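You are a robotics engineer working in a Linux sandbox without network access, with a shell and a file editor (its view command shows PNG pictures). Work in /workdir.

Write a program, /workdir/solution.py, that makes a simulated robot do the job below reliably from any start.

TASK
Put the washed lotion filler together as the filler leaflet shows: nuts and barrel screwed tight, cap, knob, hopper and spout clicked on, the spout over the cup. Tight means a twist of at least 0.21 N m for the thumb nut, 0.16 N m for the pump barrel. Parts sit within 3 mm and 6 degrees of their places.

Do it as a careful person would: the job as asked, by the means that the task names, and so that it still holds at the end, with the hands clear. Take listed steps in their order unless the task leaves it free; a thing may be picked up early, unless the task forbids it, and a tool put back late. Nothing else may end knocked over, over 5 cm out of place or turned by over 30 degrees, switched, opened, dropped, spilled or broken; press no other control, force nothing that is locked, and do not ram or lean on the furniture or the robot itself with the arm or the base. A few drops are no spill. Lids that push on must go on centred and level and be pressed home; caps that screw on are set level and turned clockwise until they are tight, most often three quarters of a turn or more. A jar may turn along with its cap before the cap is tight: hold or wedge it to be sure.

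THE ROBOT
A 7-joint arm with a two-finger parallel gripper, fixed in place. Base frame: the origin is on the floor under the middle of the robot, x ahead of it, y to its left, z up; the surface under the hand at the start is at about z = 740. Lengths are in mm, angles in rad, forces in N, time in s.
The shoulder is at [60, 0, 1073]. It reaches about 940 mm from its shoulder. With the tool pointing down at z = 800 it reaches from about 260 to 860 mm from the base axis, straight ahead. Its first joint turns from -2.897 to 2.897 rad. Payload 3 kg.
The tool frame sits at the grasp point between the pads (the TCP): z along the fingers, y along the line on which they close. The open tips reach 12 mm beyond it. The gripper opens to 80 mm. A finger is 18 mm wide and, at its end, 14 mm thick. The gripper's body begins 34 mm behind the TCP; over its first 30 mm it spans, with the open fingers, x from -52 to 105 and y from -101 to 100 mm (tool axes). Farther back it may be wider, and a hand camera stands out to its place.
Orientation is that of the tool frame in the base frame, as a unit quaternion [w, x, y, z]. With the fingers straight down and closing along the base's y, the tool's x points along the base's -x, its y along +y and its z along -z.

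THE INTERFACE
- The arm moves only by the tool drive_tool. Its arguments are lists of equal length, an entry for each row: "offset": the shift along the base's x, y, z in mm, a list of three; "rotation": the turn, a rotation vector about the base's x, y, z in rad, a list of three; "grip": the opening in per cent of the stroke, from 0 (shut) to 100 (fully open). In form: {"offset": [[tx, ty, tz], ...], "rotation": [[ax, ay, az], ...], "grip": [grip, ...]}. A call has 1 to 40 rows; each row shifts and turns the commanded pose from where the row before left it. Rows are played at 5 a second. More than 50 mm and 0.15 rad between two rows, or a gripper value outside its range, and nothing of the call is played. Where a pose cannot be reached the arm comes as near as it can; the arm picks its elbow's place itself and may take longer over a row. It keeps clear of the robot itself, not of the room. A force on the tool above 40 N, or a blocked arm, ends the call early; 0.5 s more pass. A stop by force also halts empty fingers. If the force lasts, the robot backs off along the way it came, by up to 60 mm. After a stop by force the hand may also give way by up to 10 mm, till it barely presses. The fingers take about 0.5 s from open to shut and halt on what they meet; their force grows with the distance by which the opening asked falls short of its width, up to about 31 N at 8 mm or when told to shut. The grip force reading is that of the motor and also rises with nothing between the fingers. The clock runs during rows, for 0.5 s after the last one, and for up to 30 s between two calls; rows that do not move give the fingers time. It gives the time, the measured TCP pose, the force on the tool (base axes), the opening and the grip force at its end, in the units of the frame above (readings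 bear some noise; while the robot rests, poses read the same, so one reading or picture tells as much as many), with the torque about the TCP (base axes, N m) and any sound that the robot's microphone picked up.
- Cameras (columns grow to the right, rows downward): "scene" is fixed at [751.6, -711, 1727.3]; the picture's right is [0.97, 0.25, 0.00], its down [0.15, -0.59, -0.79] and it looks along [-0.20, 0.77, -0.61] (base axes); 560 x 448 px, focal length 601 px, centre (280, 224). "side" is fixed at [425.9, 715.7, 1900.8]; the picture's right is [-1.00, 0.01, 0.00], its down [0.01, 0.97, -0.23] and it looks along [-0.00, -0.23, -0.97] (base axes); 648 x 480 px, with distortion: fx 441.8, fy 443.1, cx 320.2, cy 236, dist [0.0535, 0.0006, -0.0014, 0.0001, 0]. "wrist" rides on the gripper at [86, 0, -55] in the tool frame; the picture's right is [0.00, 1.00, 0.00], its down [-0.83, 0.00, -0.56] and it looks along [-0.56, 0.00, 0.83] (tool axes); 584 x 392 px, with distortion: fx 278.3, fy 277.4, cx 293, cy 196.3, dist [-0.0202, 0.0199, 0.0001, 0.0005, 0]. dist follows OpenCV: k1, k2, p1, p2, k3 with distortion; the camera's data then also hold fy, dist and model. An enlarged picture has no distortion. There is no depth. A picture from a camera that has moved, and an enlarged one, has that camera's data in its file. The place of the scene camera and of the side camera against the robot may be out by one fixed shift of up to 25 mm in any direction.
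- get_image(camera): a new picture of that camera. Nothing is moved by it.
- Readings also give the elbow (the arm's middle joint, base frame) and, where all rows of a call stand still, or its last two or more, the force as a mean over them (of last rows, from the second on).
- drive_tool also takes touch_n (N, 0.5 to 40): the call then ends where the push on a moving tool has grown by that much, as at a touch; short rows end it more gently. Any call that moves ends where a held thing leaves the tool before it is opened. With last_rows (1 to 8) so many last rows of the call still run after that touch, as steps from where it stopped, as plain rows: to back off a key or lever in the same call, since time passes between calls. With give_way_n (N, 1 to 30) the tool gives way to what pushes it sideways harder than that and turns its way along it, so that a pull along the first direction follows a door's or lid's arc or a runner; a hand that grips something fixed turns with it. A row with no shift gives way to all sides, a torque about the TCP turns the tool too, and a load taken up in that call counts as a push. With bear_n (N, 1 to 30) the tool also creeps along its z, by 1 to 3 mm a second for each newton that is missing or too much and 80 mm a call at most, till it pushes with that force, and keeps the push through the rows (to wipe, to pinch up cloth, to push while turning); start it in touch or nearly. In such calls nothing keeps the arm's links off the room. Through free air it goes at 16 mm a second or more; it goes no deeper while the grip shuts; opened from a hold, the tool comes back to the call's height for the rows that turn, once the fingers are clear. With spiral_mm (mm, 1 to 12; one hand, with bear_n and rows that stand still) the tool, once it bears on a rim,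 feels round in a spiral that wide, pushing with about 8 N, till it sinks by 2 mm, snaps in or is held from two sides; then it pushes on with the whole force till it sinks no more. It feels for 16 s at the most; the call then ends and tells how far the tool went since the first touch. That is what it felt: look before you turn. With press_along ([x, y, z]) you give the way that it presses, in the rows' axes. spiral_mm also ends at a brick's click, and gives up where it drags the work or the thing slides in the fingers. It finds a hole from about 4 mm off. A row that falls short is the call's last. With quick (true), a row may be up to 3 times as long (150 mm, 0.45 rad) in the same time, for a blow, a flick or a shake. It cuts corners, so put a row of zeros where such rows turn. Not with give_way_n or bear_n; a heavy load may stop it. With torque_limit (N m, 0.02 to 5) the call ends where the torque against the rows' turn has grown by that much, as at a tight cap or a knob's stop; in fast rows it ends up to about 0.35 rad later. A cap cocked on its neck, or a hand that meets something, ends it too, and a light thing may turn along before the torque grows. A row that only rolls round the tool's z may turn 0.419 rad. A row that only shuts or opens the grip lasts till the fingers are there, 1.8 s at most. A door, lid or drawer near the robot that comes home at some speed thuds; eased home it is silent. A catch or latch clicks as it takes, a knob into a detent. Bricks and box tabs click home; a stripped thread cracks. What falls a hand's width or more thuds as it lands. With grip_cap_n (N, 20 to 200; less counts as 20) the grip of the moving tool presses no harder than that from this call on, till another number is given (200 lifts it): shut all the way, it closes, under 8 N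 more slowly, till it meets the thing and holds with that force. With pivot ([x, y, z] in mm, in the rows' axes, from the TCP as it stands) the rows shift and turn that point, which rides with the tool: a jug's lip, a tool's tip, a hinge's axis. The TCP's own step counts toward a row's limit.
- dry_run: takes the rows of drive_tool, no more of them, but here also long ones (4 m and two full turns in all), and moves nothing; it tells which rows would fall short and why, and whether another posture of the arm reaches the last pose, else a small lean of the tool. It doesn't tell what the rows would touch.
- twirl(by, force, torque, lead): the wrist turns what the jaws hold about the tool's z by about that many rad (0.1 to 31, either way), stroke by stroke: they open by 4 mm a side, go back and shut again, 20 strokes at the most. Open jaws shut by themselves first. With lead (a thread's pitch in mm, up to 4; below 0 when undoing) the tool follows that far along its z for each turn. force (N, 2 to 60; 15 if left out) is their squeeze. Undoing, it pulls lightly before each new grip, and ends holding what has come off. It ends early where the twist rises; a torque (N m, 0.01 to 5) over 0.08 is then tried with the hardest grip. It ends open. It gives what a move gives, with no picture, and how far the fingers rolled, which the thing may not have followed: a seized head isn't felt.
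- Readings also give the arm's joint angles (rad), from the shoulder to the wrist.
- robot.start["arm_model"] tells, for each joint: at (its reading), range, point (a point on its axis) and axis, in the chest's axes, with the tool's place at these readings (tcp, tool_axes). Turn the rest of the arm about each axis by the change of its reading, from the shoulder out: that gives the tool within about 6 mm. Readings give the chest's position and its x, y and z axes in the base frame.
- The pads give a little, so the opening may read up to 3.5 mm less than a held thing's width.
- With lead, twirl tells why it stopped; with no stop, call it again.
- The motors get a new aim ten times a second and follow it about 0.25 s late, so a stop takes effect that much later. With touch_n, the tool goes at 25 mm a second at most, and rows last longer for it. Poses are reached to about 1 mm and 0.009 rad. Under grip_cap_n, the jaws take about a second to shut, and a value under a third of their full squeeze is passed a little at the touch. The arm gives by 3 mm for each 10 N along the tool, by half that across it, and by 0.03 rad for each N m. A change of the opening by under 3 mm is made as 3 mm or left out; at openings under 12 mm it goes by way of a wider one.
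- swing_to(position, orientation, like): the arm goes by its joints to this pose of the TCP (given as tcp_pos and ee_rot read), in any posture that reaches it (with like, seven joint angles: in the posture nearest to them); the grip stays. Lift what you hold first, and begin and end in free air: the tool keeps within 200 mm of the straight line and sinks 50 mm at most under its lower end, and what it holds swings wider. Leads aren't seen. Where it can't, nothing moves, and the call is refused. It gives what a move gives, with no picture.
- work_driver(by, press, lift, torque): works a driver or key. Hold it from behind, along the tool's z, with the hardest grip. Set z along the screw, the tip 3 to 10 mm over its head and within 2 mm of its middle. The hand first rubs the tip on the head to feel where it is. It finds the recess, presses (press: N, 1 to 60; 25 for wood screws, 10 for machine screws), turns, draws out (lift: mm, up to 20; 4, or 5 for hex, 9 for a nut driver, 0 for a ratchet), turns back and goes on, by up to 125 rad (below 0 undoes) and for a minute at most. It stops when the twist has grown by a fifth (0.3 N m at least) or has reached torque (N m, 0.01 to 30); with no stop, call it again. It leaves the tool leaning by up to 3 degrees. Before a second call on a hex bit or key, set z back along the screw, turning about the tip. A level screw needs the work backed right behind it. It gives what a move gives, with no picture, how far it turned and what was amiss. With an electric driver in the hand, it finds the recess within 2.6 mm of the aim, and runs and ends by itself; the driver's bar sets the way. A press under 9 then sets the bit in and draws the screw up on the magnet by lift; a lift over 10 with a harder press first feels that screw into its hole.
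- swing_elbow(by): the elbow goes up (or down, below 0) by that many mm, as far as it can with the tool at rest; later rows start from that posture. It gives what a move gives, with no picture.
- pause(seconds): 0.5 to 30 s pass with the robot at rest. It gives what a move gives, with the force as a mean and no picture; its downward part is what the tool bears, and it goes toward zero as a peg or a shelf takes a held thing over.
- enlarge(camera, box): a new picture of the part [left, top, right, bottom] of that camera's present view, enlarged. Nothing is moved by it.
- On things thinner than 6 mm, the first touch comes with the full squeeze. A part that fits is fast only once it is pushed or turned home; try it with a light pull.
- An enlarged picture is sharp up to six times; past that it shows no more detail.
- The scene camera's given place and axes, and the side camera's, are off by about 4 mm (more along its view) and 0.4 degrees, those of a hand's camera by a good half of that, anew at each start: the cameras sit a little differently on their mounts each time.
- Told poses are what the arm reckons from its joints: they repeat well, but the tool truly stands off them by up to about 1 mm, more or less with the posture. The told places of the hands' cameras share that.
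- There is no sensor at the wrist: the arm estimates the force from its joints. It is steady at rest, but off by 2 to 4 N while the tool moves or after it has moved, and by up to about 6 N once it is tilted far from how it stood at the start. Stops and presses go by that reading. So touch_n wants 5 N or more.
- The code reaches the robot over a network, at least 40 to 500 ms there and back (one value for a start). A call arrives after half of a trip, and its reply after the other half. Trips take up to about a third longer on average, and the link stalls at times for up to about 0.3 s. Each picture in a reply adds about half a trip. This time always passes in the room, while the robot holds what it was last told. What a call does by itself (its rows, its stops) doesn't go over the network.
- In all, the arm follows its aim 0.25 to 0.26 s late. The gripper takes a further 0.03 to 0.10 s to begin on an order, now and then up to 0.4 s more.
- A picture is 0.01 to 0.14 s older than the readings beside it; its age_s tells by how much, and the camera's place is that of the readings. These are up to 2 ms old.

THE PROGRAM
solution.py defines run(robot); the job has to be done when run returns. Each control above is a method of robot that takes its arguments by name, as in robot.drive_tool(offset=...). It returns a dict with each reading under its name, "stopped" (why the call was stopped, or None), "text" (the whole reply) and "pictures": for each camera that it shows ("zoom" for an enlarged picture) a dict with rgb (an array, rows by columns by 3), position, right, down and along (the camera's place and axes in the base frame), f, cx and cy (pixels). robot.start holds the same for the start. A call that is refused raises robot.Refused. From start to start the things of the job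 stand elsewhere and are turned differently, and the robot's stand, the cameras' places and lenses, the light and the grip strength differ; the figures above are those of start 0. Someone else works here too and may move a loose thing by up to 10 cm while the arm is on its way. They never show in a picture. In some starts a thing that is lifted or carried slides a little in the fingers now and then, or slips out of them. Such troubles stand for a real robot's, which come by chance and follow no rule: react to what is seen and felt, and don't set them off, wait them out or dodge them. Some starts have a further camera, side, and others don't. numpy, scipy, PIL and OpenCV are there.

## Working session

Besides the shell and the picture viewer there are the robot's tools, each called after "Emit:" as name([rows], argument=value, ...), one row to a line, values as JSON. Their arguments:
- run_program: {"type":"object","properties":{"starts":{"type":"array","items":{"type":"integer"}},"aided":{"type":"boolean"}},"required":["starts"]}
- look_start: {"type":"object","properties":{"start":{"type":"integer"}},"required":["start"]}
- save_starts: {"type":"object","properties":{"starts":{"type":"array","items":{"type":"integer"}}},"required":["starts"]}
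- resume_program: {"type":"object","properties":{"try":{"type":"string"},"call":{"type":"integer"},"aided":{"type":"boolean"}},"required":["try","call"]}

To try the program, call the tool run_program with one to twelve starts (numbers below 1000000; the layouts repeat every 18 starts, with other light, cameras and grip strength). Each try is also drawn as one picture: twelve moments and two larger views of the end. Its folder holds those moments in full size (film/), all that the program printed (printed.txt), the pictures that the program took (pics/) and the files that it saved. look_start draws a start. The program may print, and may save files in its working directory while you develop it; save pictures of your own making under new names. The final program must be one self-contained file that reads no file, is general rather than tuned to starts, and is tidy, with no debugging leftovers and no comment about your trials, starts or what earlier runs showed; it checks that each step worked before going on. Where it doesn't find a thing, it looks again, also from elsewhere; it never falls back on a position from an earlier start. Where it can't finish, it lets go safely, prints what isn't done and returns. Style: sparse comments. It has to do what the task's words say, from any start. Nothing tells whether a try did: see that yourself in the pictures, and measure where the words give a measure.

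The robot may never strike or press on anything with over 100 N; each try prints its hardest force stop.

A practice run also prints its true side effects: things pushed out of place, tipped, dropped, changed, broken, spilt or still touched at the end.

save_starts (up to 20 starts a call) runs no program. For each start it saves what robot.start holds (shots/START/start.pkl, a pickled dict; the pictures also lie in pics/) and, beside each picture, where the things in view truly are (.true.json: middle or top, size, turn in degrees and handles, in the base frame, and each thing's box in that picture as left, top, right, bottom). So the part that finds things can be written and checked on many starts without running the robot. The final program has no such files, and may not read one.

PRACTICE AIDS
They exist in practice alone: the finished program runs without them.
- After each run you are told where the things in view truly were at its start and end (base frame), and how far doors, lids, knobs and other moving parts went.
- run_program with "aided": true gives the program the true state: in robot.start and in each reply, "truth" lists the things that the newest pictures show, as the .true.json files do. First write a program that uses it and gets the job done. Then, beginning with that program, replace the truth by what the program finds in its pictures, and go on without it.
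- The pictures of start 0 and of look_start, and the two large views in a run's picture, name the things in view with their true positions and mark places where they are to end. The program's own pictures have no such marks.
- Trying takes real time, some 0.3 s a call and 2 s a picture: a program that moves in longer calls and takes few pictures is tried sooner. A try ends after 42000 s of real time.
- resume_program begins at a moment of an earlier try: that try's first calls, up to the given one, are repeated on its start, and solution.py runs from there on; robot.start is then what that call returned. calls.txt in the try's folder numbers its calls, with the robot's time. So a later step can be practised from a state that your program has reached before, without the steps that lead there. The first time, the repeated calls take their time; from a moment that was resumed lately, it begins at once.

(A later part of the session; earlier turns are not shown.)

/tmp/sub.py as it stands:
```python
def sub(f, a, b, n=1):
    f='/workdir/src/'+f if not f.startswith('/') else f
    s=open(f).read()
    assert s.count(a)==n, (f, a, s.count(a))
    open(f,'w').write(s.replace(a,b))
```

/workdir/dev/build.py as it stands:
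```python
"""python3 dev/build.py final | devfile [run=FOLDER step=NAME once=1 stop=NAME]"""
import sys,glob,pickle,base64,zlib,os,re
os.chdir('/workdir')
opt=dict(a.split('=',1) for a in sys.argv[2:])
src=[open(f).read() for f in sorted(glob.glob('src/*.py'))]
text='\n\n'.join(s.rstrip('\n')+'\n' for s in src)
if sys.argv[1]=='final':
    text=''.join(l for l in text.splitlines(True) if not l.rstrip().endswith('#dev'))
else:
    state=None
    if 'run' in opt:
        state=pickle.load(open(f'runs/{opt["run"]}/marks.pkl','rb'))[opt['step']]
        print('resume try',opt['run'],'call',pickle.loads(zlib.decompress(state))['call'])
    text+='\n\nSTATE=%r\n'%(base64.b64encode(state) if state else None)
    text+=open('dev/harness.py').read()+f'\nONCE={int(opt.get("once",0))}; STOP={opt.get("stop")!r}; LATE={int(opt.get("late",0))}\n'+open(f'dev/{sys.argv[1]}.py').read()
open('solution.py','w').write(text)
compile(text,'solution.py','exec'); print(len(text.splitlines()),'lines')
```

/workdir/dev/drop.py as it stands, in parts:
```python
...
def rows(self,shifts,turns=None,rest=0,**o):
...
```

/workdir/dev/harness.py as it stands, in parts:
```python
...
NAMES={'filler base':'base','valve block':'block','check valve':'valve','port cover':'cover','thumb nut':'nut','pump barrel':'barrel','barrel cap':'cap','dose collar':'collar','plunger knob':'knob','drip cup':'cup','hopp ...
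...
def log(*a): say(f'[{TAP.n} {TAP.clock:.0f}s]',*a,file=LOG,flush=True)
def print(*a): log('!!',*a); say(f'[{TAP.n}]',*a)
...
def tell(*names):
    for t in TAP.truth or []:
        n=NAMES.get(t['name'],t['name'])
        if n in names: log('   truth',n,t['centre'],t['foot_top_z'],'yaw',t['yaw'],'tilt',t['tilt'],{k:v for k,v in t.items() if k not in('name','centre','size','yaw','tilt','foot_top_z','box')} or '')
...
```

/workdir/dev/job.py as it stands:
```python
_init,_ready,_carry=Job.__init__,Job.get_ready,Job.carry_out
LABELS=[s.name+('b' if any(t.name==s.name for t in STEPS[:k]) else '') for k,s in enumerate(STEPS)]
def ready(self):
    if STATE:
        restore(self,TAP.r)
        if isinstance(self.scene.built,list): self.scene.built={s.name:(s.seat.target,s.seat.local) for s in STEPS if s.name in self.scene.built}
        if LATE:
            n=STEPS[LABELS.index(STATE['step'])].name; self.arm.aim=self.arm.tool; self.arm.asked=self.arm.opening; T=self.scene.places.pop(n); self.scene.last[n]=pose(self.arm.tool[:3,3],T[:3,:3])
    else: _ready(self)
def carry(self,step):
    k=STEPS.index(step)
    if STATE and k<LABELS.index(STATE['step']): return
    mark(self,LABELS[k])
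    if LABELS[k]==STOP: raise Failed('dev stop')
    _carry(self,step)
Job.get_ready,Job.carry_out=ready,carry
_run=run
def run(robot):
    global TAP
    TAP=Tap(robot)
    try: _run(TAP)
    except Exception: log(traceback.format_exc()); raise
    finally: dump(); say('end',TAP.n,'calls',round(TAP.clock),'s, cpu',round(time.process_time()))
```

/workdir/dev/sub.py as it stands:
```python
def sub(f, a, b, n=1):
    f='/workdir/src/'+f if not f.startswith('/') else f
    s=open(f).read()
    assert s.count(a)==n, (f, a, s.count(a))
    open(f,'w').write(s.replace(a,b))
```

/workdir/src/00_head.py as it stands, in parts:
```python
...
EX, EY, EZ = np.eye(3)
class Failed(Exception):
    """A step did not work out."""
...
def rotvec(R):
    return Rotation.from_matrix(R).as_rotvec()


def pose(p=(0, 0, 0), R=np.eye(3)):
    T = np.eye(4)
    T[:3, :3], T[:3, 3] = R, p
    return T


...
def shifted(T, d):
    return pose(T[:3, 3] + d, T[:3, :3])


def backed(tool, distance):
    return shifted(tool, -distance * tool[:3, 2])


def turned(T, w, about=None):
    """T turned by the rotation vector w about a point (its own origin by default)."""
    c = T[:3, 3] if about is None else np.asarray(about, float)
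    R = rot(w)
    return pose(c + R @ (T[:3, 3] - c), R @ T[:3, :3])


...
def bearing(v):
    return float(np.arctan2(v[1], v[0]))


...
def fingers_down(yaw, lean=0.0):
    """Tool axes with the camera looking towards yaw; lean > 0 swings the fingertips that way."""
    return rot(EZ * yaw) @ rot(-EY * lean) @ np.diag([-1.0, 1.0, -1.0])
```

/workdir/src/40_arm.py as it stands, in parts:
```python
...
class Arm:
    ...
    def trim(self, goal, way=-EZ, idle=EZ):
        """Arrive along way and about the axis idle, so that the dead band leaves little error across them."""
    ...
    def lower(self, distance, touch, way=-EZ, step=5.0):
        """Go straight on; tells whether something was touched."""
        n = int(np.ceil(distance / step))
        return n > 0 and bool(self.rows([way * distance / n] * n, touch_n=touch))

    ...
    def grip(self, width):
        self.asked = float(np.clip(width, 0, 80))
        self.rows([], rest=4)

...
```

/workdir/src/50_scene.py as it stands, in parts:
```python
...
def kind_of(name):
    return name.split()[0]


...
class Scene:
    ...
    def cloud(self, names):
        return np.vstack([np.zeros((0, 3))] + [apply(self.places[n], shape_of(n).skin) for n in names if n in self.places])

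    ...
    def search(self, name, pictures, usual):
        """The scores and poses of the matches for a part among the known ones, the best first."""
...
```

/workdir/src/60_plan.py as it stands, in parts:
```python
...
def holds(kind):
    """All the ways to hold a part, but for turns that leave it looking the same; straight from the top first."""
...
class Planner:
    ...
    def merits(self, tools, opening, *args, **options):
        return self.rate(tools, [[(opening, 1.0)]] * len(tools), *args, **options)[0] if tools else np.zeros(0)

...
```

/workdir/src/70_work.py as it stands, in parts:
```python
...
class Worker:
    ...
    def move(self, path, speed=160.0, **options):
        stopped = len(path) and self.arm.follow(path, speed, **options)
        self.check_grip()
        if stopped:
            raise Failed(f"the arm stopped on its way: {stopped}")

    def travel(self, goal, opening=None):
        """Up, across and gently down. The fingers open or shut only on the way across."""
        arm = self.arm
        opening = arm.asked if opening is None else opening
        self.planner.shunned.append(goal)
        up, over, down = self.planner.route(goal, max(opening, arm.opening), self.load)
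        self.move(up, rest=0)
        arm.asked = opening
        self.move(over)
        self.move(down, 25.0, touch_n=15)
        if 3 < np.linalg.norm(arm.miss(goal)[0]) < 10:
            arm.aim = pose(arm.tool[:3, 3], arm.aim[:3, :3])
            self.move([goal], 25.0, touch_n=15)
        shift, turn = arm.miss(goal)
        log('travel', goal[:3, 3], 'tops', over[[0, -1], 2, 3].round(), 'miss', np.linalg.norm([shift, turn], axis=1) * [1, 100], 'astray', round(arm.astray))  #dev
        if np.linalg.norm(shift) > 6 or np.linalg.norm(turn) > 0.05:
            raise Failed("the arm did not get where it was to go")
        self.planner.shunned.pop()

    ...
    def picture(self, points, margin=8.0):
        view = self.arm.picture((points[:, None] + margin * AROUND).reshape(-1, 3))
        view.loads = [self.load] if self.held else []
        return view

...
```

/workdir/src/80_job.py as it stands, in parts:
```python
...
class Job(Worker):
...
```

```bash
cd /workdir; grep -oh "heard: [a-z, ]*" runs/0[56]*/log.txt | sed 's/ stopped.*//; s/ the tool.*//' | sort | uniq -c; awk '/mark nut 2/ {f=1} /mark piston/ {f=0} f' runs/063_start166/log.txt | grep "> twirl\|confirm\|truth" | cut -c1-330; ls dev
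```

```text
      4 heard: pop
    104 heard: snap
      8 heard: thud
      1 heard: thud, thud, thud
[265 520s]   confirm nut 2 [-0.43 -0.28  0.74] [ 0.04 -0.03 -0.  ] score 0.86 seen 1.00
[265 520s]    truth nut [473.0, 411.0, 809.0] [800.0, 817.0] yaw -36.0 tilt 0 
[265 520s]    truth nut [352.0, 571.0, 806.0] [797.0, 814.0] yaw -128.0 tilt 0 
[354 912s]    > twirl {'by': np.float64(0.9000000000000012), 'force': 15, 'torque': 0.3, 'lead': 1.25} | ft_force: [-0.5, 0.8, 1.1] mean force: [-0.53, 0.76, 1.08] opening: 44.7 fingers rolled: 0.157 strokes: 2 stopped: the twist at the wrist rose to the torque asked for
[356 914s]   confirm nut 2 [ 0.02 -0.61  0.5 ] [ 0.   -0.06  0.  ] score 0.81 seen 0.80
[356 914s]    truth nut [473.0, 410.0, 801.0] [793.0, 810.0] yaw -49.0 tilt 0 
[356 914s]    truth nut [353.0, 570.0, 806.0] [797.0, 814.0] yaw -128.0 tilt 0 
[388 1080s]    > twirl {'by': np.float64(1.8000000000000014), 'force': 15, 'torque': 0.3, 'lead': 1.25} | ft_force: [-3.1, 0.1, 1.2] mean force: [-3.07, 0.1, 1.21] opening: 45.0 fingers rolled: 0.192 strokes: 2 stopped: the twist at the wrist rose to the torque asked for
[390 1083s]   confirm nut 1 [ 0.73 -0.22 -0.15] [-0.06 -0.07 -0.  ] score 0.84 seen 0.80
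[390 1083s]    truth nut [473.0, 410.0, 801.0] [793.0, 810.0] yaw -49.0 tilt 0 
[390 1083s]    truth nut [353.0, 570.0, 801.0] [793.0, 810.0] yaw 58.0 tilt 0 
[449 1191s]   confirm barrel [-0.3  -0.25 -0.21] [-0.07 -0.22  0.  ] score 0.88 seen 1.00
[449 1191s]    truth barrel [412.0, 490.0, 847.0] [799.0, 894.0] yaw -32.0 tilt 0 
[466 1282s]    > twirl {'by': np.float64(1.8000000000000018), 'force': 15, 'torque': 0.25, 'lead': 3.0} | ft_force: [-0.3, 0.9, 0.8] mean force: [-0.44, 0.94, 0.8] opening: 57.3 fingers rolled: 1.117 strokes: 3 stopped: the twist at the wrist rose to the torque asked for
[468 1284s]   confirm barrel [ 0.09  0.3  -0.69] [ 0.05 -0.   -0.  ] score 0.87 seen 0.87
[468 1284s]    truth barrel [412.0, 490.0, 841.0] [793.0, 888.0] yaw -29.0 tilt 0 
aimtest.py
brief.py
build.py
c2.py
collect.py
diag.py
dims.py
drop.py
dv.py
falltest.py
findtest.py
handfit.py
harness.py
job.py
layouts.py
lib1.py
lib2.py
mkscenes.py
mounts.pkl
mounts2.pkl
p.sh
plantest.py
proptest.py
pushdiag.py
pushtest.py
scenes.pkl
sheet.py
slidetest.py
spoutstat.py
stripstat.py
sub.py
topview.py
x0.py
x1.py
x2.py
x3.py
x4.py
x5.py
```

```bash
cd /workdir; cat > dev/tight.py <<'EOF'
def carry(self,step):
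    arm=self.arm
    for name in ('nut 2','nut 1','barrel'):
        hold=holds(kind_of(name))[0]; p=self.scene.places[name][:3,3]+EZ*hold.T[2,3]
        tools=[pose(p,fingers_down(bearing(p)-arm.chain.range[6].mean()-a)) for a in np.arange(-2,2.01,.1)]
        m=self.planner.merits(tools,hold.width+16,[name],'cover',backs=(40,)); m=np.convolve(m,np.ones(5),'same')*(m>0)
        if not m.any(): log('no room',name); continue
        tool=tools[int(np.argmax(m))]; self.travel(backed(tool,45),hold.width+16); arm.trim(backed(tool,28)); arm.lower(28,10); arm.rows([],rest=3)
        t0=arm.reading['ft_torque'][2]; arm.grip(0); tell(kind_of(name))
        for sign in (-1,1):
            out=[]
            for k in range(14 if sign<0 else 26):
                arm.rows([0*EZ],[EZ*sign*0.02],rest=3); tq=arm.reading['ft_torque'][2]-t0; out.append(f'{np.degrees(rotvec(arm.tool[:3,:3]@tool[:3,:3].T)[2]):.0f}:{tq:.2f}')
                if sign<0 and abs(tq)>(0.2 if name=='barrel' else 0.25): break
            log(name,'cw' if sign<0 else 'ccw',*out); self.picture(self.scene.cloud([name])); tell(kind_of(name))
        arm.grip(hold.width+16); self.move([backed(arm.tool,75)],60.)
    raise Failed('dev stop')
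Job.carry_out=carry
EOF
python3 dev/build.py tight run=063_start166 step=barrel;  python3 dev/build.py tight run=063_start166 step=piston
```

```text
resume try 063_start166 call 390
2330 lines
resume try 063_start166 call 468
2330 lines
```

Emit:
resume_program(try="063_start166", call=468, aided=true)

```text
start 166: the program crashed; ended at 1284 s after 0 calls; force stops 0; side effects: none; picture: runs/064_start166/film.png
truly, at the start (base frame, mm): filler base middle [381.0, 467.0, 777.0], turned -53.0 degrees; valve block middle [221.0, 728.0, 759.0], turned -45.0 degrees; check valve middle [-31.0, 645.0, 759.0], turned 93.0 degrees; check valve middle [41.0, 604.0, 759.0], turned 143.0 degrees; gasket middle [111.0, 617.0, 755.0], turned -45.0 degrees; port cover middle [166.0, 672.0, 766.0], turned -45.0 degrees; piston middle [578.0, 225.0, 812.0], turned -46.0 degrees; dose collar middle [587.0, 128.0, 753.0], turned 145.0 degrees; drip cup middle [435.0, 214.0, 756.0], turned -46.0 degrees; hopper lid middle [510.0, 288.0, 760.0], turned -46.0 degrees; thumb nut middle [54.0, 536.0, 753.0], turned 14.0 degrees; thumb nut middle [220.0, 382.0, 748.0], turned 69.0 degrees; pump barrel middle [630.0, 256.0, 764.0], turned 104.0 degrees; barrel cap middle [500.0, 121.0, 754.0], turned 65.0 degrees; plunger knob middle [580.0, 65.0, 758.0], turned -46.0 degrees; spout middle [686.0, 158.0, 752.0], turned -95.0 degrees
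truly, at the end (base frame, mm): filler base middle [381.0, 466.0, 777.0], turned -53.0 degrees; valve block middle [413.0, 490.0, 765.0], turned -53.0 degrees; check valve middle [446.0, 446.0, 777.0], turned 57.0 degrees; check valve middle [380.0, 534.0, 777.0], turned 121.0 degrees; gasket middle [413.0, 490.0, 781.0], turned -53.0 degrees; port cover middle [412.0, 490.0, 796.0], turned -53.0 degrees; piston middle [578.0, 225.0, 812.0], turned -46.0 degrees; dose collar middle [587.0, 128.0, 753.0], turned 145.0 degrees; drip cup middle [435.0, 214.0, 756.0], turned -46.0 degrees; hopper lid middle [510.0, 288.0, 760.0], turned -46.0 degrees; thumb nut middle [473.0, 410.0, 801.0], turned -49.0 degrees; thumb nut middle [353.0, 570.0, 801.0], turned 58.0 degrees; pump barrel middle [412.0, 490.0, 841.0], turned -29.0 degrees; barrel cap middle [500.0, 121.0, 754.0], turned 65.0 degrees; plunger knob middle [580.0, 65.0, 758.0], turned -46.0 degrees; spout middle [686.0, 158.0, 752.0], turned -95.0 degrees
Traceback (most recent call last):
  File "solution.py", line 2246, in run
    job, left = Job(robot), list(STEPS)
                ~~~^^^^^^^
  File "solution.py", line 1611, in __init__
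    self.arm, self.scene = Arm(robot), Scene()
                           ~~~^^^^^^^
  File "solution.py", line 838, in __init__
    picture = robot.start["pictures"]["wrist"]
              ~~~~~~~~~~~~~~~~~~~~~~~^^^^^^^^^
KeyError: 'wrist'
```

```bash
cd /workdir; grep -v "travel\|trim" runs/064*/log.txt | cut -c1-330; sed -i "s/for name in ('nut 2','nut 1','barrel'):/for name in [n for n in ('nut 2','nut 1','barrel') if n in self.scene.built]:/" dev/tight.py; python3 dev/build.py tight run=063_start166 step=barrel
```

```text
resume try 063_start166 call 390
2330 lines
```

```bash
cd /workdir; cat dev/job.py dev/tight.py > /tmp/x.py; cp /tmp/x.py dev/tight.py; python3 dev/build.py tight run=063_start166 step=piston
```

```text
resume try 063_start166 call 468
2353 lines
```

Emit:
resume_program(try="063_start166", call=468, aided=true)

```text
start 166: the program ran to its end; ended at 1474 s after 132 calls; force stops 0; side effects: none; picture: runs/065_start166/film.png
truly, at the start (base frame, mm): filler base middle [381.0, 467.0, 777.0], turned -53.0 degrees; valve block middle [221.0, 728.0, 759.0], turned -45.0 degrees; check valve middle [-31.0, 645.0, 759.0], turned 93.0 degrees; check valve middle [41.0, 604.0, 759.0], turned 143.0 degrees; gasket middle [111.0, 617.0, 755.0], turned -45.0 degrees; port cover middle [166.0, 672.0, 766.0], turned -45.0 degrees; piston middle [578.0, 225.0, 812.0], turned -46.0 degrees; dose collar middle [587.0, 128.0, 753.0], turned 145.0 degrees; drip cup middle [435.0, 214.0, 756.0], turned -46.0 degrees; hopper lid middle [510.0, 288.0, 760.0], turned -46.0 degrees; thumb nut middle [54.0, 536.0, 753.0], turned 14.0 degrees; thumb nut middle [220.0, 382.0, 748.0], turned 69.0 degrees; pump barrel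 middle [630.0, 256.0, 764.0], turned 104.0 degrees; barrel cap middle [500.0, 121.0, 754.0], turned 65.0 degrees; plunger knob middle [580.0, 65.0, 758.0], turned -46.0 degrees; spout middle [686.0, 158.0, 752.0], turned -95.0 degrees
truly, at the end (base frame, mm): filler base middle [381.0, 466.0, 777.0], turned -53.0 degrees; valve block middle [413.0, 490.0, 765.0], turned -53.0 degrees; gasket middle [413.0, 490.0, 781.0], turned -53.0 degrees; port cover middle [412.0, 490.0, 796.0], turned -53.0 degrees; piston middle [578.0, 225.0, 812.0], turned -46.0 degrees; dose collar middle [587.0, 128.0, 753.0], turned 145.0 degrees; drip cup middle [435.0, 214.0, 756.0], turned -46.0 degrees; hopper lid middle [510.0, 288.0, 760.0], turned -46.0 degrees; thumb nut middle [473.0, 410.0, 801.0], turned -27.0 degrees; thumb nut middle [353.0, 570.0, 801.0], turned 85.0 degrees; pump barrel middle [412.0, 490.0, 841.0], turned -1.0 degrees; barrel cap middle [500.0, 121.0, 754.0], turned 65.0 degrees; plunger knob middle [580.0, 65.0, 758.0], turned -46.0 degrees; spout middle [686.0, 158.0, 752.0], turned -95.0 degrees; hopper middle [585.0, 361.0, 800.0], turned -46.0 degrees; teal baby t-shirt middle [501.0, 721.0, 772.0], its own corners (two of the hem, then the upper outer ends) [[508.0, 779.0, 742.0], [494.0, 747.0, 742.0], [406.0, 698.0, 745.0], [579.0, 693.0, 744.0]], the middle of its top edge [472.0, 629.0, 748.0], 23% lying open
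[597] Stopped: dev stop. Not done: block, valve 1, valve 2, gasket, cover, nut 1, nut 2, barrel, piston, cap, collar, knob, cup, spout, hopper, lid.
end 600 calls 1474 s, cpu 1
```

```bash
cd /workdir; grep -v "travel\|trim" runs/065*/log.txt | cut -c1-330
```

```text
[475 1297s]    truth nut [473.0, 410.0, 801.0] [793.0, 810.0] yaw -49.0 tilt 0 
[475 1297s]    truth nut [353.0, 570.0, 801.0] [793.0, 810.0] yaw 58.0 tilt 0 
[480 1304s] nut 2 cw -1:0.00 -2:0.03 -3:0.14 -4:0.18 -5:0.31
[481 1304s]    truth nut [473.0, 410.0, 801.0] [793.0, 810.0] yaw -54.0 tilt 0 
[481 1304s]    truth nut [353.0, 570.0, 801.0] [793.0, 810.0] yaw 58.0 tilt 0 
[507 1340s] nut 2 ccw -4:0.12 -4:0.13 -2:-0.07 -1:-0.12 -0:0.15 1:-0.08 2:-0.05 4:-0.04 4:-0.03 6:-0.08 7:0.06 8:-0.04 9:-0.08 10:-0.10 11:0.06 13:-0.12 14:-0.07 15:-0.02 16:0.01 17:0.11 18:0.22 20:0.09 20:0.15 22:0.11 23:0.13 24:0.13
[508 1340s]    truth nut [473.0, 410.0, 801.0] [793.0, 810.0] yaw -27.0 tilt 0 
[508 1340s]    truth nut [353.0, 570.0, 801.0] [793.0, 810.0] yaw 58.0 tilt 0 
[517 1358s]    truth nut [473.0, 410.0, 801.0] [793.0, 810.0] yaw -27.0 tilt 0 
[517 1358s]    truth nut [353.0, 570.0, 801.0] [793.0, 810.0] yaw 58.0 tilt 0 
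[530 1377s] nut 1 cw -1:0.06 -2:0.13 -3:0.17 -4:0.24 -6:0.18 -7:-0.03 -8:-0.08 -9:0.05 -10:0.03 -11:0.17 -12:0.16 -13:0.12 -14:0.33
[531 1377s]    truth nut [473.0, 410.0, 801.0] [793.0, 810.0] yaw -27.0 tilt 0 
[531 1377s]    truth nut [353.0, 570.0, 801.0] [793.0, 810.0] yaw 57.0 tilt 0 
[557 1412s] nut 1 ccw -14:-0.19 -13:0.08 -12:-0.21 -10:0.08 -9:-0.24 -8:-0.27 -7:-0.26 -6:-0.13 -5:-0.05 -3:-0.32 -2:-0.09 -1:-0.33 0:-0.27 1:-0.34 2:-0.31 3:-0.19 5:-0.26 6:-0.03 7:-0.10 8:-0.04 9:-0.17 10:-0.10 12:0.00 13:0.06 14:0.15 15:-0.04
[558 1412s]    truth nut [473.0, 410.0, 801.0] [793.0, 810.0] yaw -27.0 tilt 0 
[558 1412s]    truth nut [353.0, 570.0, 801.0] [793.0, 810.0] yaw 85.0 tilt 0 
[566 1427s]    truth barrel [412.0, 490.0, 841.0] [793.0, 888.0] yaw -29.0 tilt 0 
[567 1428s] barrel cw -0:0.28
[568 1428s]    truth barrel [412.0, 490.0, 841.0] [793.0, 888.0] yaw -30.0 tilt 0 
[594 1464s] barrel ccw -0:-0.24 1:-0.30 2:-0.32 3:-0.30 4:-0.24 5:-0.23 7:-0.21 8:-0.22 9:-0.20 10:-0.20 11:-0.20 13:-0.17 14:-0.17 15:-0.16 16:-0.12 17:-0.12 19:-0.08 20:-0.09 21:-0.04 22:-0.02 23:-0.05 24:0.00 26:-0.05 27:-0.02 28:0.00 29:0.03
[595 1464s]    truth barrel [412.0, 490.0, 841.0] [793.0, 888.0] yaw -1.0 tilt 0 
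[597 1468s] !! Stopped: dev stop. Not done: block, valve 1, valve 2, gasket, cover, nut 1, nut 2, barrel, piston, cap, collar, knob, cup, spout, hopper, lid.
```

```bash
cd /workdir; cat > dev/turnstat.py <<'EOF'
import glob,re,sys,numpy as np
for f in sorted(g for p in sys.argv[1:] for g in glob.glob(f'/workdir/runs/{p}*/log.txt')):
    L=open(f).read().split('\n'); step=None; seq={}; rolled={}; stroke={}
    for k,l in enumerate(L):
        m=re.search(r'== mark (.*) cpu',l)
        if m: step=m.group(1)
        m=re.search(r'twirl rolled ([\d.]+)',l)
        if m: rolled[step]=float(m.group(1))
        m=re.search(r'stroke ([\d.]+)',l)
        if m: stroke[step]=float(m.group(1))
        m=re.search(r'truth (nut|barrel) \[(.*?)\] .* yaw (\S+)',l)
        if m:
            p=np.array(m.group(2).split(','),float)
            if p[2]>798:
                key=next((q for q in seq if q[0]==m.group(1) and np.hypot(q[1]-p[0],q[2]-p[1])<15),(m.group(1),p[0],p[1])); seq.setdefault(key,[]).append((p[2],float(m.group(3))))
    print(f[-20:-8],' | '.join(f'{k[0]} {v[0][0]:.0f}>{v[-1][0]:.0f} {(v[0][1]-v[-1][1]+180)%360-180:5.0f}' for k,v in seq.items()),rolled,list(stroke.values()))
EOF
python3 dev/turnstat.py 051 057 063; awk '/mark nut 2/ {f=1} /mark barrel/ {f=0} f' runs/063_start166/log.txt | grep "twirl" | cut -c1-110 | sed -n '1,4p;36,60p'
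```

```text
051_start126  {} []
051_start127  {} []
051_start129  {} []
051_start131  {} []
051_start132  {} []
051_start133  {} []
051_start136  {} []
051_start137  {} []
057_start148 nut 809>801    23 | nut 809>801    21 | barrel 847>841    -3 {'nut 1': 16.2, 'nut 2': 39.1, 'nut 1b': 22.0, 'barrel': 11.9} [1.8, 0.9, 1.9, 1.8]
057_start149 nut 809>801    18 | nut 809>801    22 | barrel 847>841    -4 {'nut 1': 16.2, 'nut 2': 38.3, 'nut 1b': 22.1, 'barrel': 11.9} [1.8, 0.8, 1.8, 1.8]
057_start150 nut 809>801    20 | nut 809>801    20 | barrel 847>841    -5 {'nut 1': 17.1, 'nut 2': 37.9, 'nut 1b': 21.3, 'barrel': 11.9} [1.9, 1.8, 1.9, 1.8]
057_start151 nut 809>801    22 | nut 809>801    24 | barrel 847>841    -3 {'nut 1': 17.1, 'nut 2': 37.3, 'nut 1b': 20.1, 'barrel': 11.9} [1.9, 1.9, 1.9, 1.8]
057_start152 nut 809>801    20 | nut 809>801    23 | barrel 847>841    -3 {'nut 1': 17.1, 'nut 2': 38.1, 'nut 1b': 21.1, 'barrel': 11.9} [1.9, 1.8, 1.9, 1.8]
057_start153 nut 809>801    23 | nut 809>801    19 | barrel 847>841    -6 {'nut 1': 15.9, 'nut 2': 37.3, 'nut 1b': 22.9, 'barrel': 11.9} [1.0, 1.9, 1.0, 1.8]
057_start154 nut 809>801    24 | nut 809>801    18 | barrel 847>841    -5 {'nut 1': 17.1, 'nut 2': 38.3, 'nut 1b': 23.4, 'barrel': 11.9} [1.9, 0.9, 1.8, 1.8]
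057_start155 nut 809>801    25 | nut 809>801    22 | barrel 847>841    -7 {'nut 1': 17.1, 'nut 2': 40.3, 'nut 1b': 24.5, 'barrel': 11.9} [1.9, 0.9, 1.8, 1.8]
057_start156 nut 809>801    20 | nut 809>801    36 | barrel 847>841    -5 {'nut 1': 17.1, 'nut 2': 38.9, 'nut 1b': 21.3, 'barrel': 11.9} [1.9, 1.9, 1.9, 1.8]
057_start157 nut 809>801    23 | nut 809>801    20 | barrel 847>841    -5 {'nut 1': 16.5, 'nut 2': 37.3, 'nut 1b': 22.3, 'barrel': 11.9} [1.5, 1.9, 1.9, 1.8]
057_start158 nut 809>801    23 | nut 809>801    19 | barrel 847>841    -4 {'nut 1': 16.2, 'nut 2': 39.1, 'nut 1b': 23.7, 'barrel': 11.9} [1.8, 0.9, 1.8, 1.8]
057_start159 nut 809>801    17 | nut 809>801    22 | barrel 847>841    -5 {'nut 1': 16.2, 'nut 2': 38.4, 'nut 1b': 21.6, 'barrel': 11.9} [1.8, 1.8, 1.8, 1.8]
063_start160 nut 809>801    17 | nut 809>801    15 | barrel 847>841    -6 {'nut 1': 16.2, 'nut 2': 38.3, 'nut 1b': 21.8, 'barrel': 11.9} [1.8, 0.9, 1.8, 1.8]
063_start161 nut 809>801    18 | nut 809>801    22 | barrel 847>841    -5 {'nut 1': 16.2, 'nut 2': 37.3, 'nut 1b': 22.0, 'barrel': 11.9} [1.8, 1.9, 1.8, 1.8]
063_start162 nut 809>801    23 | nut 809>801    15 | barrel 847>841    -7 {'nut 1': 16.2, 'nut 2': 37.8, 'nut 1b': 21.8, 'barrel': 11.9} [1.8, 1.0, 1.8, 1.8]
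063_start163 nut 809>801    21 | nut 809>801    24 | barrel 847>841    -4 {'nut 1': 15.9, 'nut 2': 39.6, 'nut 1b': 22.4, 'barrel': 11.9} [1.0, 1.8, 1.0, 1.8]
063_start164 nut 809>801    18 | nut 809>801    18 | barrel 847>841    -8 {'nut 1': 16.2, 'nut 2': 38.1, 'nut 1b': 21.8, 'barrel': 11.9} [1.8, 1.9, 1.8, 1.8]
063_start165 nut 809>801    20 | nut 809>801    18 | barrel 847>841    -5 {'nut 1': 16.2, 'nut 2': 39.5, 'nut 1b': 21.8, 'barrel': 11.9} [1.8, 1.1, 1.8, 1.8]
063_start166 nut 809>801    21 | nut 809>801    13 | barrel 847>841    -3 {'nut 1': 16.2, 'nut 2': 38.3, 'nut 1b': 21.8, 'barrel': 11.9} [1.8, 0.9, 1.8, 1.8]
063_start167 nut 809>801    18 | nut 809>801    16 | barrel 847>841    -3 {'nut 1': 16.2, 'nut 2': 38.5, 'nut 1b': 21.8, 'barrel': 11.9} [1.8, 0.9, 1.8, 1.8]
063_start168 nut 809>801    17 | nut 809>801    19 | barrel 847>841    -5 {'nut 1': 16.2, 'nut 2': 38.4, 'nut 1b': 21.6, 'barrel': 11.9} [1.8, 1.9, 1.8, 1.8]
063_start169 nut 809>801    19 | nut 809>801    16 | barrel 847>841    -5 {'nut 1': 17.1, 'nut 2': 38.1, 'nut 1b': 21.3, 'barrel': 11.9} [1.9, 1.8, 1.9, 1.8]
063_start170 nut 809>801    25 | nut 809>801    15 | barrel 847>841    -3 {'nut 1': 16.2, 'nut 2': 38.1, 'nut 1b': 25.6, 'barrel': 11.9} [1.8, 1.8, 1.9, 1.8]
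063_start171 nut 809>801    18 | nut 809>801    21 | barrel 847>841    -6 {'nut 1': 17.1, 'nut 2': 37.3, 'nut 1b': 20.4, 'barrel': 11.9} [1.9, 1.9, 1.9, 1.8]
[270 533s]   twirl rolled 0.9 dq7 0.82 [-0.16  0.12 -0.29] 1
[272 542s]   twirl rolled 1.8 dq7 0.81 [-0.46  0.22 -0.89] 1
[274 551s]   twirl rolled 2.7 dq7 0.79 [ 0.34 -0.18  0.11] 1
[276 560s]   twirl rolled 3.6 dq7 0.79 [ 0.14 -0.68 -0.19] 1
[340 844s]   twirl rolled 32.7 dq7 0.78 [-0.36 -0.88 -5.49] 1
[342 853s]   twirl rolled 33.6 dq7 0.78 [ 0.24 -0.98 -7.19] 1
[344 861s]   twirl rolled 34.5 dq7 0.78 [ 0.04 -0.68 -6.29] 1
[346 870s]   twirl rolled 35.4 dq7 0.78 [-0.06 -0.68 -7.09] 1
[348 879s]   twirl rolled 36.3 dq7 0.78 [-0.16 -0.68 -7.29] 1
[350 888s]   twirl rolled 37.2 dq7 0.78 [-0.36 -0.58 -6.99] 1
[352 897s]   twirl rolled 38.1 dq7 0.78 [-0.16 -0.68 -7.29] 1
[354 912s]    > twirl {'by': np.float64(0.9000000000000012), 'force': 15, 'torque': 0.3, 'lead': 1.25} | ft_fo
[354 912s]   twirl rolled 38.3 dq7 0.13 [-0.26 -0.68 -7.39] 2
[364 938s]   twirl rolled 1.8 dq7 1.62 [-0.31 -0.46 -0.96] 2
[366 949s]   twirl rolled 3.6 dq7 1.61 [-0.11 -0.06 -0.86] 2
[368 960s]   twirl rolled 5.4 dq7 1.60 [-0.41 -0.36 -1.26] 2
[370 972s]   twirl rolled 7.2 dq7 1.61 [-0.41 -0.36 -1.36] 2
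[372 983s]   twirl rolled 9.0 dq7 1.60 [-0.11 -0.46 -1.96] 2
[374 994s]   twirl rolled 10.8 dq7 1.61 [-0.11 -0.16 -1.86] 2
[376 1006s]   twirl rolled 12.6 dq7 1.61 [-0.31 -0.66 -1.86] 2
[378 1017s]   twirl rolled 14.4 dq7 1.60 [-0.21 -0.16 -2.86] 2
[380 1029s]   twirl rolled 16.2 dq7 1.61 [-0.31 -0.46 -2.76] 2
[382 1041s]   twirl rolled 18.0 dq7 1.61 [-0.41 -0.96 -3.26] 2
[384 1052s]   twirl rolled 19.8 dq7 1.61 [-0.21 -0.16 -3.56] 2
[386 1063s]   twirl rolled 21.6 dq7 1.60 [-0.31 -0.26 -3.76] 2
[388 1080s]    > twirl {'by': np.float64(1.8000000000000014), 'force': 15, 'torque': 0.3, 'lead': 1.25} | ft_f
[388 1080s]   twirl rolled 21.8 dq7 0.28 [ 0.09 -0.56 -3.46] 2
```

```bash
cd /workdir; cat dev/job.py > dev/tight.py; cat >> dev/tight.py <<'EOF'
def carry(self,step):
    arm=self.arm
    for name in ('nut 2','nut 1','barrel'):
        hold=holds(kind_of(name))[0]; p=self.scene.places[name][:3,3]+EZ*hold.T[2,3]
        tools=[pose(p,fingers_down(bearing(p)-arm.chain.range[6].mean()-a)) for a in np.arange(-2.3,2.31,.1)]
        m=self.planner.merits(tools,hold.width+16,[name],'cover',backs=(40,)); m=np.convolve(m,np.ones(9),'same')*(m>0)
        tool=turned(tools[int(np.argmax(m))],EZ*0.1); self.travel(backed(tool,45),hold.width+16); arm.trim(backed(tool,28)); arm.lower(28,10); arm.rows([],rest=3)
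        def yaw():
            self.picture(self.scene.cloud([name]))
            t=min((t for t in TAP.truth if NAMES.get(t['name'])==kind_of(name)),key=lambda t:np.linalg.norm(t['centre'][:2]-p[:2]))
            b=[t['yaw'] for t in TAP.truth if t['name']=='filler base']
            return t['yaw'],b
        def turn(sign,n=8):
            q=[]
            for k in range(n): arm.rows([0*EZ],[EZ*sign*0.008]); q.append(arm.reading['ft_torque'][2])
            return np.array(q)
        log(name,'free',turn(1),turn(-1)); arm.grip(0); log(name,yaw())
        for sign,count in ((1,7),(-1,17)):
            for k in range(count):
                q=turn(sign); log(name,sign,yaw(),f'{q.mean():.2f} +-{q.std():.2f}',arm.opening)
        arm.grip(hold.width+16); self.move([backed(arm.tool,75)],60.)
    raise Failed('dev stop')
Job.carry_out=carry
EOF
python3 dev/build.py tight run=063_start166 step=piston
```

```text
resume try 063_start166 call 468
2358 lines
```

Emit:
resume_program(try="063_start166", call=468, aided=true)

```text
start 166: the program ran to its end; ended at 1836 s after 727 calls; force stops 0; side effects: none; picture: runs/066_start166/film.png
truly, at the start (base frame, mm): filler base middle [381.0, 467.0, 777.0], turned -53.0 degrees; valve block middle [221.0, 728.0, 759.0], turned -45.0 degrees; check valve middle [-31.0, 645.0, 759.0], turned 93.0 degrees; check valve middle [41.0, 604.0, 759.0], turned 143.0 degrees; gasket middle [111.0, 617.0, 755.0], turned -45.0 degrees; port cover middle [166.0, 672.0, 766.0], turned -45.0 degrees; piston middle [578.0, 225.0, 812.0], turned -46.0 degrees; dose collar middle [587.0, 128.0, 753.0], turned 145.0 degrees; drip cup middle [435.0, 214.0, 756.0], turned -46.0 degrees; hopper lid middle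 [510.0, 288.0, 760.0], turned -46.0 degrees; thumb nut middle [54.0, 536.0, 753.0], turned 14.0 degrees; thumb nut middle [220.0, 382.0, 748.0], turned 69.0 degrees; pump barrel middle [630.0, 256.0, 764.0], turned 104.0 degrees; barrel cap middle [500.0, 121.0, 754.0], turned 65.0 degrees; plunger knob middle [580.0, 65.0, 758.0], turned -46.0 degrees; spout middle [686.0, 158.0, 752.0], turned -95.0 degrees
truly, at the end (base frame, mm): filler base middle [382.0, 465.0, 777.0], turned -52.0 degrees; valve block middle [413.0, 489.0, 765.0], turned -52.0 degrees; gasket middle [413.0, 490.0, 781.0], turned -52.0 degrees; port cover middle [413.0, 490.0, 796.0], turned -52.0 degrees; piston middle [578.0, 225.0, 812.0], turned -46.0 degrees; dose collar middle [587.0, 128.0, 753.0], turned 145.0 degrees; drip cup middle [435.0, 214.0, 756.0], turned -46.0 degrees; hopper lid middle [510.0, 288.0, 760.0], turned -46.0 degrees; thumb nut middle [475.0, 410.0, 801.0], turned -68.0 degrees; thumb nut middle [352.0, 569.0, 801.0], turned 46.0 degrees; pump barrel middle [413.0, 490.0, 841.0], turned -31.0 degrees; barrel cap middle [500.0, 121.0, 754.0], turned 65.0 degrees; plunger knob middle [580.0, 65.0, 758.0], turned -46.0 degrees; spout middle [686.0, 158.0, 752.0], turned -95.0 degrees; hopper middle [585.0, 361.0, 800.0], turned -46.0 degrees; teal baby t-shirt middle [501.0, 721.0, 772.0], its own corners (two of the hem, then the upper outer ends) [[508.0, 779.0, 742.0], [494.0, 747.0, 742.0], [406.0, 698.0, 745.0], [579.0, 693.0, 744.0]], the middle of its top edge [472.0, 629.0, 748.0], 23% lying open
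[1192] Stopped: dev stop. Not done: block, valve 1, valve 2, gasket, cover, nut 1, nut 2, barrel, piston, cap, collar, knob, cup, spout, hopper, lid.
end 1195 calls 1836 s, cpu 4
```

```bash
cd /workdir; grep -v "travel\|trim" runs/066*/log.txt | sed 's/^\[[0-9 s]*\] //' | cut -c1-200
```

```text
nut 2 free [0.04 0.06 0.06 0.06 0.05 0.04 0.03 0.03] [0.02 0.02 0.03 0.05 0.06 0.06 0.04 0.01]
nut 2 (-49.0, [-53.0])
nut 2 1 (-45.0, [-53.0]) -0.18 +-0.02 28.8
nut 2 1 (-40.0, [-53.0]) -0.13 +-0.03 28.5
nut 2 1 (-36.0, [-53.0]) -0.09 +-0.02 28.5
nut 2 1 (-32.0, [-53.0]) 0.04 +-0.03 28.5
nut 2 1 (-28.0, [-53.0]) 0.07 +-0.02 28.5
nut 2 1 (-24.0, [-53.0]) 0.08 +-0.02 28.5
nut 2 1 (-20.0, [-53.0]) 0.11 +-0.02 28.5
nut 2 -1 (-23.0, [-53.0]) 0.15 +-0.02 28.5
nut 2 -1 (-27.0, [-53.0]) 0.14 +-0.01 28.5
nut 2 -1 (-30.0, [-53.0]) 0.18 +-0.03 28.5
nut 2 -1 (-34.0, [-53.0]) 0.18 +-0.04 28.5
nut 2 -1 (-37.0, [-53.0]) 0.19 +-0.06 28.5
nut 2 -1 (-40.0, [-53.0]) 0.13 +-0.05 28.5
nut 2 -1 (-44.0, [-53.0]) 0.16 +-0.09 28.5
nut 2 -1 (-47.0, [-53.0]) 0.18 +-0.06 28.5
nut 2 -1 (-50.0, [-53.0]) 0.23 +-0.07 28.5
nut 2 -1 (-54.0, [-53.0]) 0.27 +-0.08 28.5
nut 2 -1 (-57.0, [-53.0]) 0.32 +-0.11 28.5
nut 2 -1 (-60.0, [-53.0]) 0.43 +-0.10 28.5
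nut 2 -1 (-63.0, [-53.0]) 0.45 +-0.07 28.5
nut 2 -1 (-66.0, [-53.0]) 0.51 +-0.10 28.8
nut 2 -1 (-68.0, [-53.0]) 0.53 +-0.10 28.8
nut 2 -1 (-69.0, [-53.0]) 0.47 +-0.07 29.1
nut 2 -1 (-69.0, [-53.0]) 0.45 +-0.06 29.1
nut 1 free [-0.05 -0.06 -0.05 -0.04 -0.01  0.    0.02  0.04] [0.03 0.05 0.05 0.07 0.07 0.06 0.06 0.06]
nut 1 (58.0, [-53.0])
nut 1 1 (58.0, [-53.0]) -0.12 +-0.07 29.1
nut 1 1 (59.0, [-53.0]) -0.05 +-0.07 28.8
nut 1 1 (59.0, [-53.0]) -0.02 +-0.04 28.5
nut 1 1 (59.0, [-53.0]) -0.47 +-0.51 28.5
nut 1 1 (60.0, [-53.0]) -1.72 +-0.44 28.5
nut 1 1 (62.0, [-52.0]) -1.88 +-0.32 28.5
nut 1 1 (64.0, [-52.0]) -2.69 +-0.20 28.5
nut 1 -1 (64.0, [-52.0]) -2.06 +-0.54 28.5
nut 1 -1 (62.0, [-52.0]) -1.19 +-0.39 28.5
nut 1 -1 (60.0, [-52.0]) -0.56 +-0.52 28.5
nut 1 -1 (59.0, [-52.0]) 0.15 +-0.28 28.5
nut 1 -1 (57.0, [-52.0]) 0.47 +-0.04 28.5
nut 1 -1 (54.0, [-52.0]) 0.51 +-0.06 28.8
nut 1 -1 (53.0, [-52.0]) 0.55 +-0.03 29.1
nut 1 -1 (53.0, [-52.0]) 0.53 +-0.03 29.1
nut 1 -1 (52.0, [-52.0]) 0.48 +-0.04 29.1
nut 1 -1 (51.0, [-52.0]) 0.40 +-0.05 29.1
nut 1 -1 (51.0, [-52.0]) 0.40 +-0.05 29.1
nut 1 -1 (51.0, [-52.0]) 0.26 +-0.05 28.8
nut 1 -1 (51.0, [-52.0]) 0.22 +-0.06 28.5
nut 1 -1 (50.0, [-52.0]) 0.33 +-0.06 28.5
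nut 1 -1 (49.0, [-52.0]) 0.49 +-0.06 28.5
nut 1 -1 (47.0, [-52.0]) 0.52 +-0.08 28.8
nut 1 -1 (46.0, [-52.0]) 0.52 +-0.09 29.1
barrel free [0.17 0.15 0.17 0.16 0.14 0.15 0.15 0.16] [0.17 0.17 0.14 0.14 0.12 0.12 0.08 0.07]
barrel (-28.0, [-52.0])
barrel 1 (-25.0, [-52.0]) -0.21 +-0.01 38.1
barrel 1 (-21.0, [-52.0]) -0.12 +-0.03 38.1
barrel 1 (-18.0, [-52.0]) -0.03 +-0.02 38.1
barrel 1 (-14.0, [-52.0]) 0.00 +-0.01 38.1
barrel 1 (-11.0, [-52.0]) 0.02 +-0.01 38.1
barrel 1 (-7.0, [-52.0]) 0.05 +-0.02 38.1
barrel 1 (-3.0, [-52.0]) 0.10 +-0.02 38.1
barrel -1 (-6.0, [-52.0]) 0.20 +-0.01 38.1
barrel -1 (-10.0, [-52.0]) 0.20 +-0.02 38.1
barrel -1 (-13.0, [-52.0]) 0.23 +-0.03 38.1
barrel -1 (-17.0, [-52.0]) 0.30 +-0.03 38.1
barrel -1 (-20.0, [-52.0]) 0.38 +-0.02 38.1
barrel -1 (-24.0, [-52.0]) 0.41 +-0.01 38.1
barrel -1 (-28.0, [-52.0]) 0.39 +-0.02 38.1
barrel -1 (-31.0, [-52.0]) 0.38 +-0.02 38.1
barrel -1 (-31.0, [-52.0]) 0.77 +-0.17 37.8
barrel -1 (-31.0, [-52.0]) 0.72 +-0.08 37.5
barrel -1 (-31.0, [-52.0]) 0.63 +-0.09 37.2
barrel -1 (-32.0, [-52.0]) 1.10 +-0.05 37.5
barrel -1 (-32.0, [-52.0]) 1.04 +-0.07 37.8
barrel -1 (-32.0, [-52.0]) 0.87 +-0.04 38.1
barrel -1 (-32.0, [-52.0]) 0.81 +-0.05 37.8
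barrel -1 (-32.0, [-52.0]) 0.74 +-0.07 37.8
barrel -1 (-32.0, [-52.0]) 0.61 +-0.05 37.2
!! Stopped: dev stop. Not done: block, valve 1, valve 2, gasket, cover, nut 1, nut 2, barrel, piston, cap, collar, knob, cup, spout, hopper, lid.
```

```bash
cd /workdir; cat > /tmp/e.py <<'EOF'
exec(open('/workdir/dev/sub.py').read())
sub('70_work.py','''        arm.asked = opening
        self.move([backed(arm.tool, 75)], 60.0)
        if stopped and "twist" in stopped:
            return 0.0
''','''        arm.asked, tight = opening, "twist" in (stopped or "")
        if tight:
            # The twist is only roughly felt, so a last slow stroke goes well past it.
            self.move([shifted(first, EZ * (arm.tool[2, 3] - first[2, 3]))])
            arm.grip(0)
            arm.rows(np.zeros((24, 3)), [-EZ * min(stroke, 0.9) / 24] * 24, torque_limit=1.9 * torque)
            log(f'  nipped {rotvec(first[:3, :3] @ arm.tool[:3, :3].T)[2]:.2f}', arm.reading['ft_torque'], arm.reading['grasp_force'])  #dev
            arm.grip(opening)
        self.move([backed(arm.tool, 75)], 60.0)
        if tight:
            return 0.0
''')
EOF
python3 /tmp/e.py; for r in runs/057* runs/063* runs/049* runs/043*; do echo -n "${r:5:3}_${r: -3}:$(grep -m1 'gripped block' $r/log.txt | awk '{print $6}') "; done; echo
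python3 dev/build.py job run=063_start166 step="nut 2" stop=piston
```

```text
057_148:39.4 057_149:34.1 057_150:40.6 057_151:33.8 057_152:35.8 057_153:39.1 057_154:44.9 057_155:27.0 057_156:29.5 057_157:41.0 057_158:30.8 057_159:34.2 063_160:32.1 063_161:39.3 063_162:29.0 063_163:37.0 063_164:36.3 063_165:35.3 063_166:35.5 063_167:32.5 063_168:42.5 063_169:30.3 063_170:29.1 063_171:27.0 049_128:25.4 049_130:34.1 049_138:41.7 049_139:28.8 049_140:40.3 049_141:37.9 049_142:33.9 049_143:32.0 049_144:30.7 049_145:43.2 049_146:40.5 049_147:43.1 043_126:32.9 043_127:37.0 043_128:25.7 043_129:33.0 043_130:34.6 043_131:32.9 043_132:36.7 043_133:36.3 043_134:42.7 043_135:26.3 043_136:36.1 043_137:41.8 
resume try 063_start166 call 236
2342 lines
```

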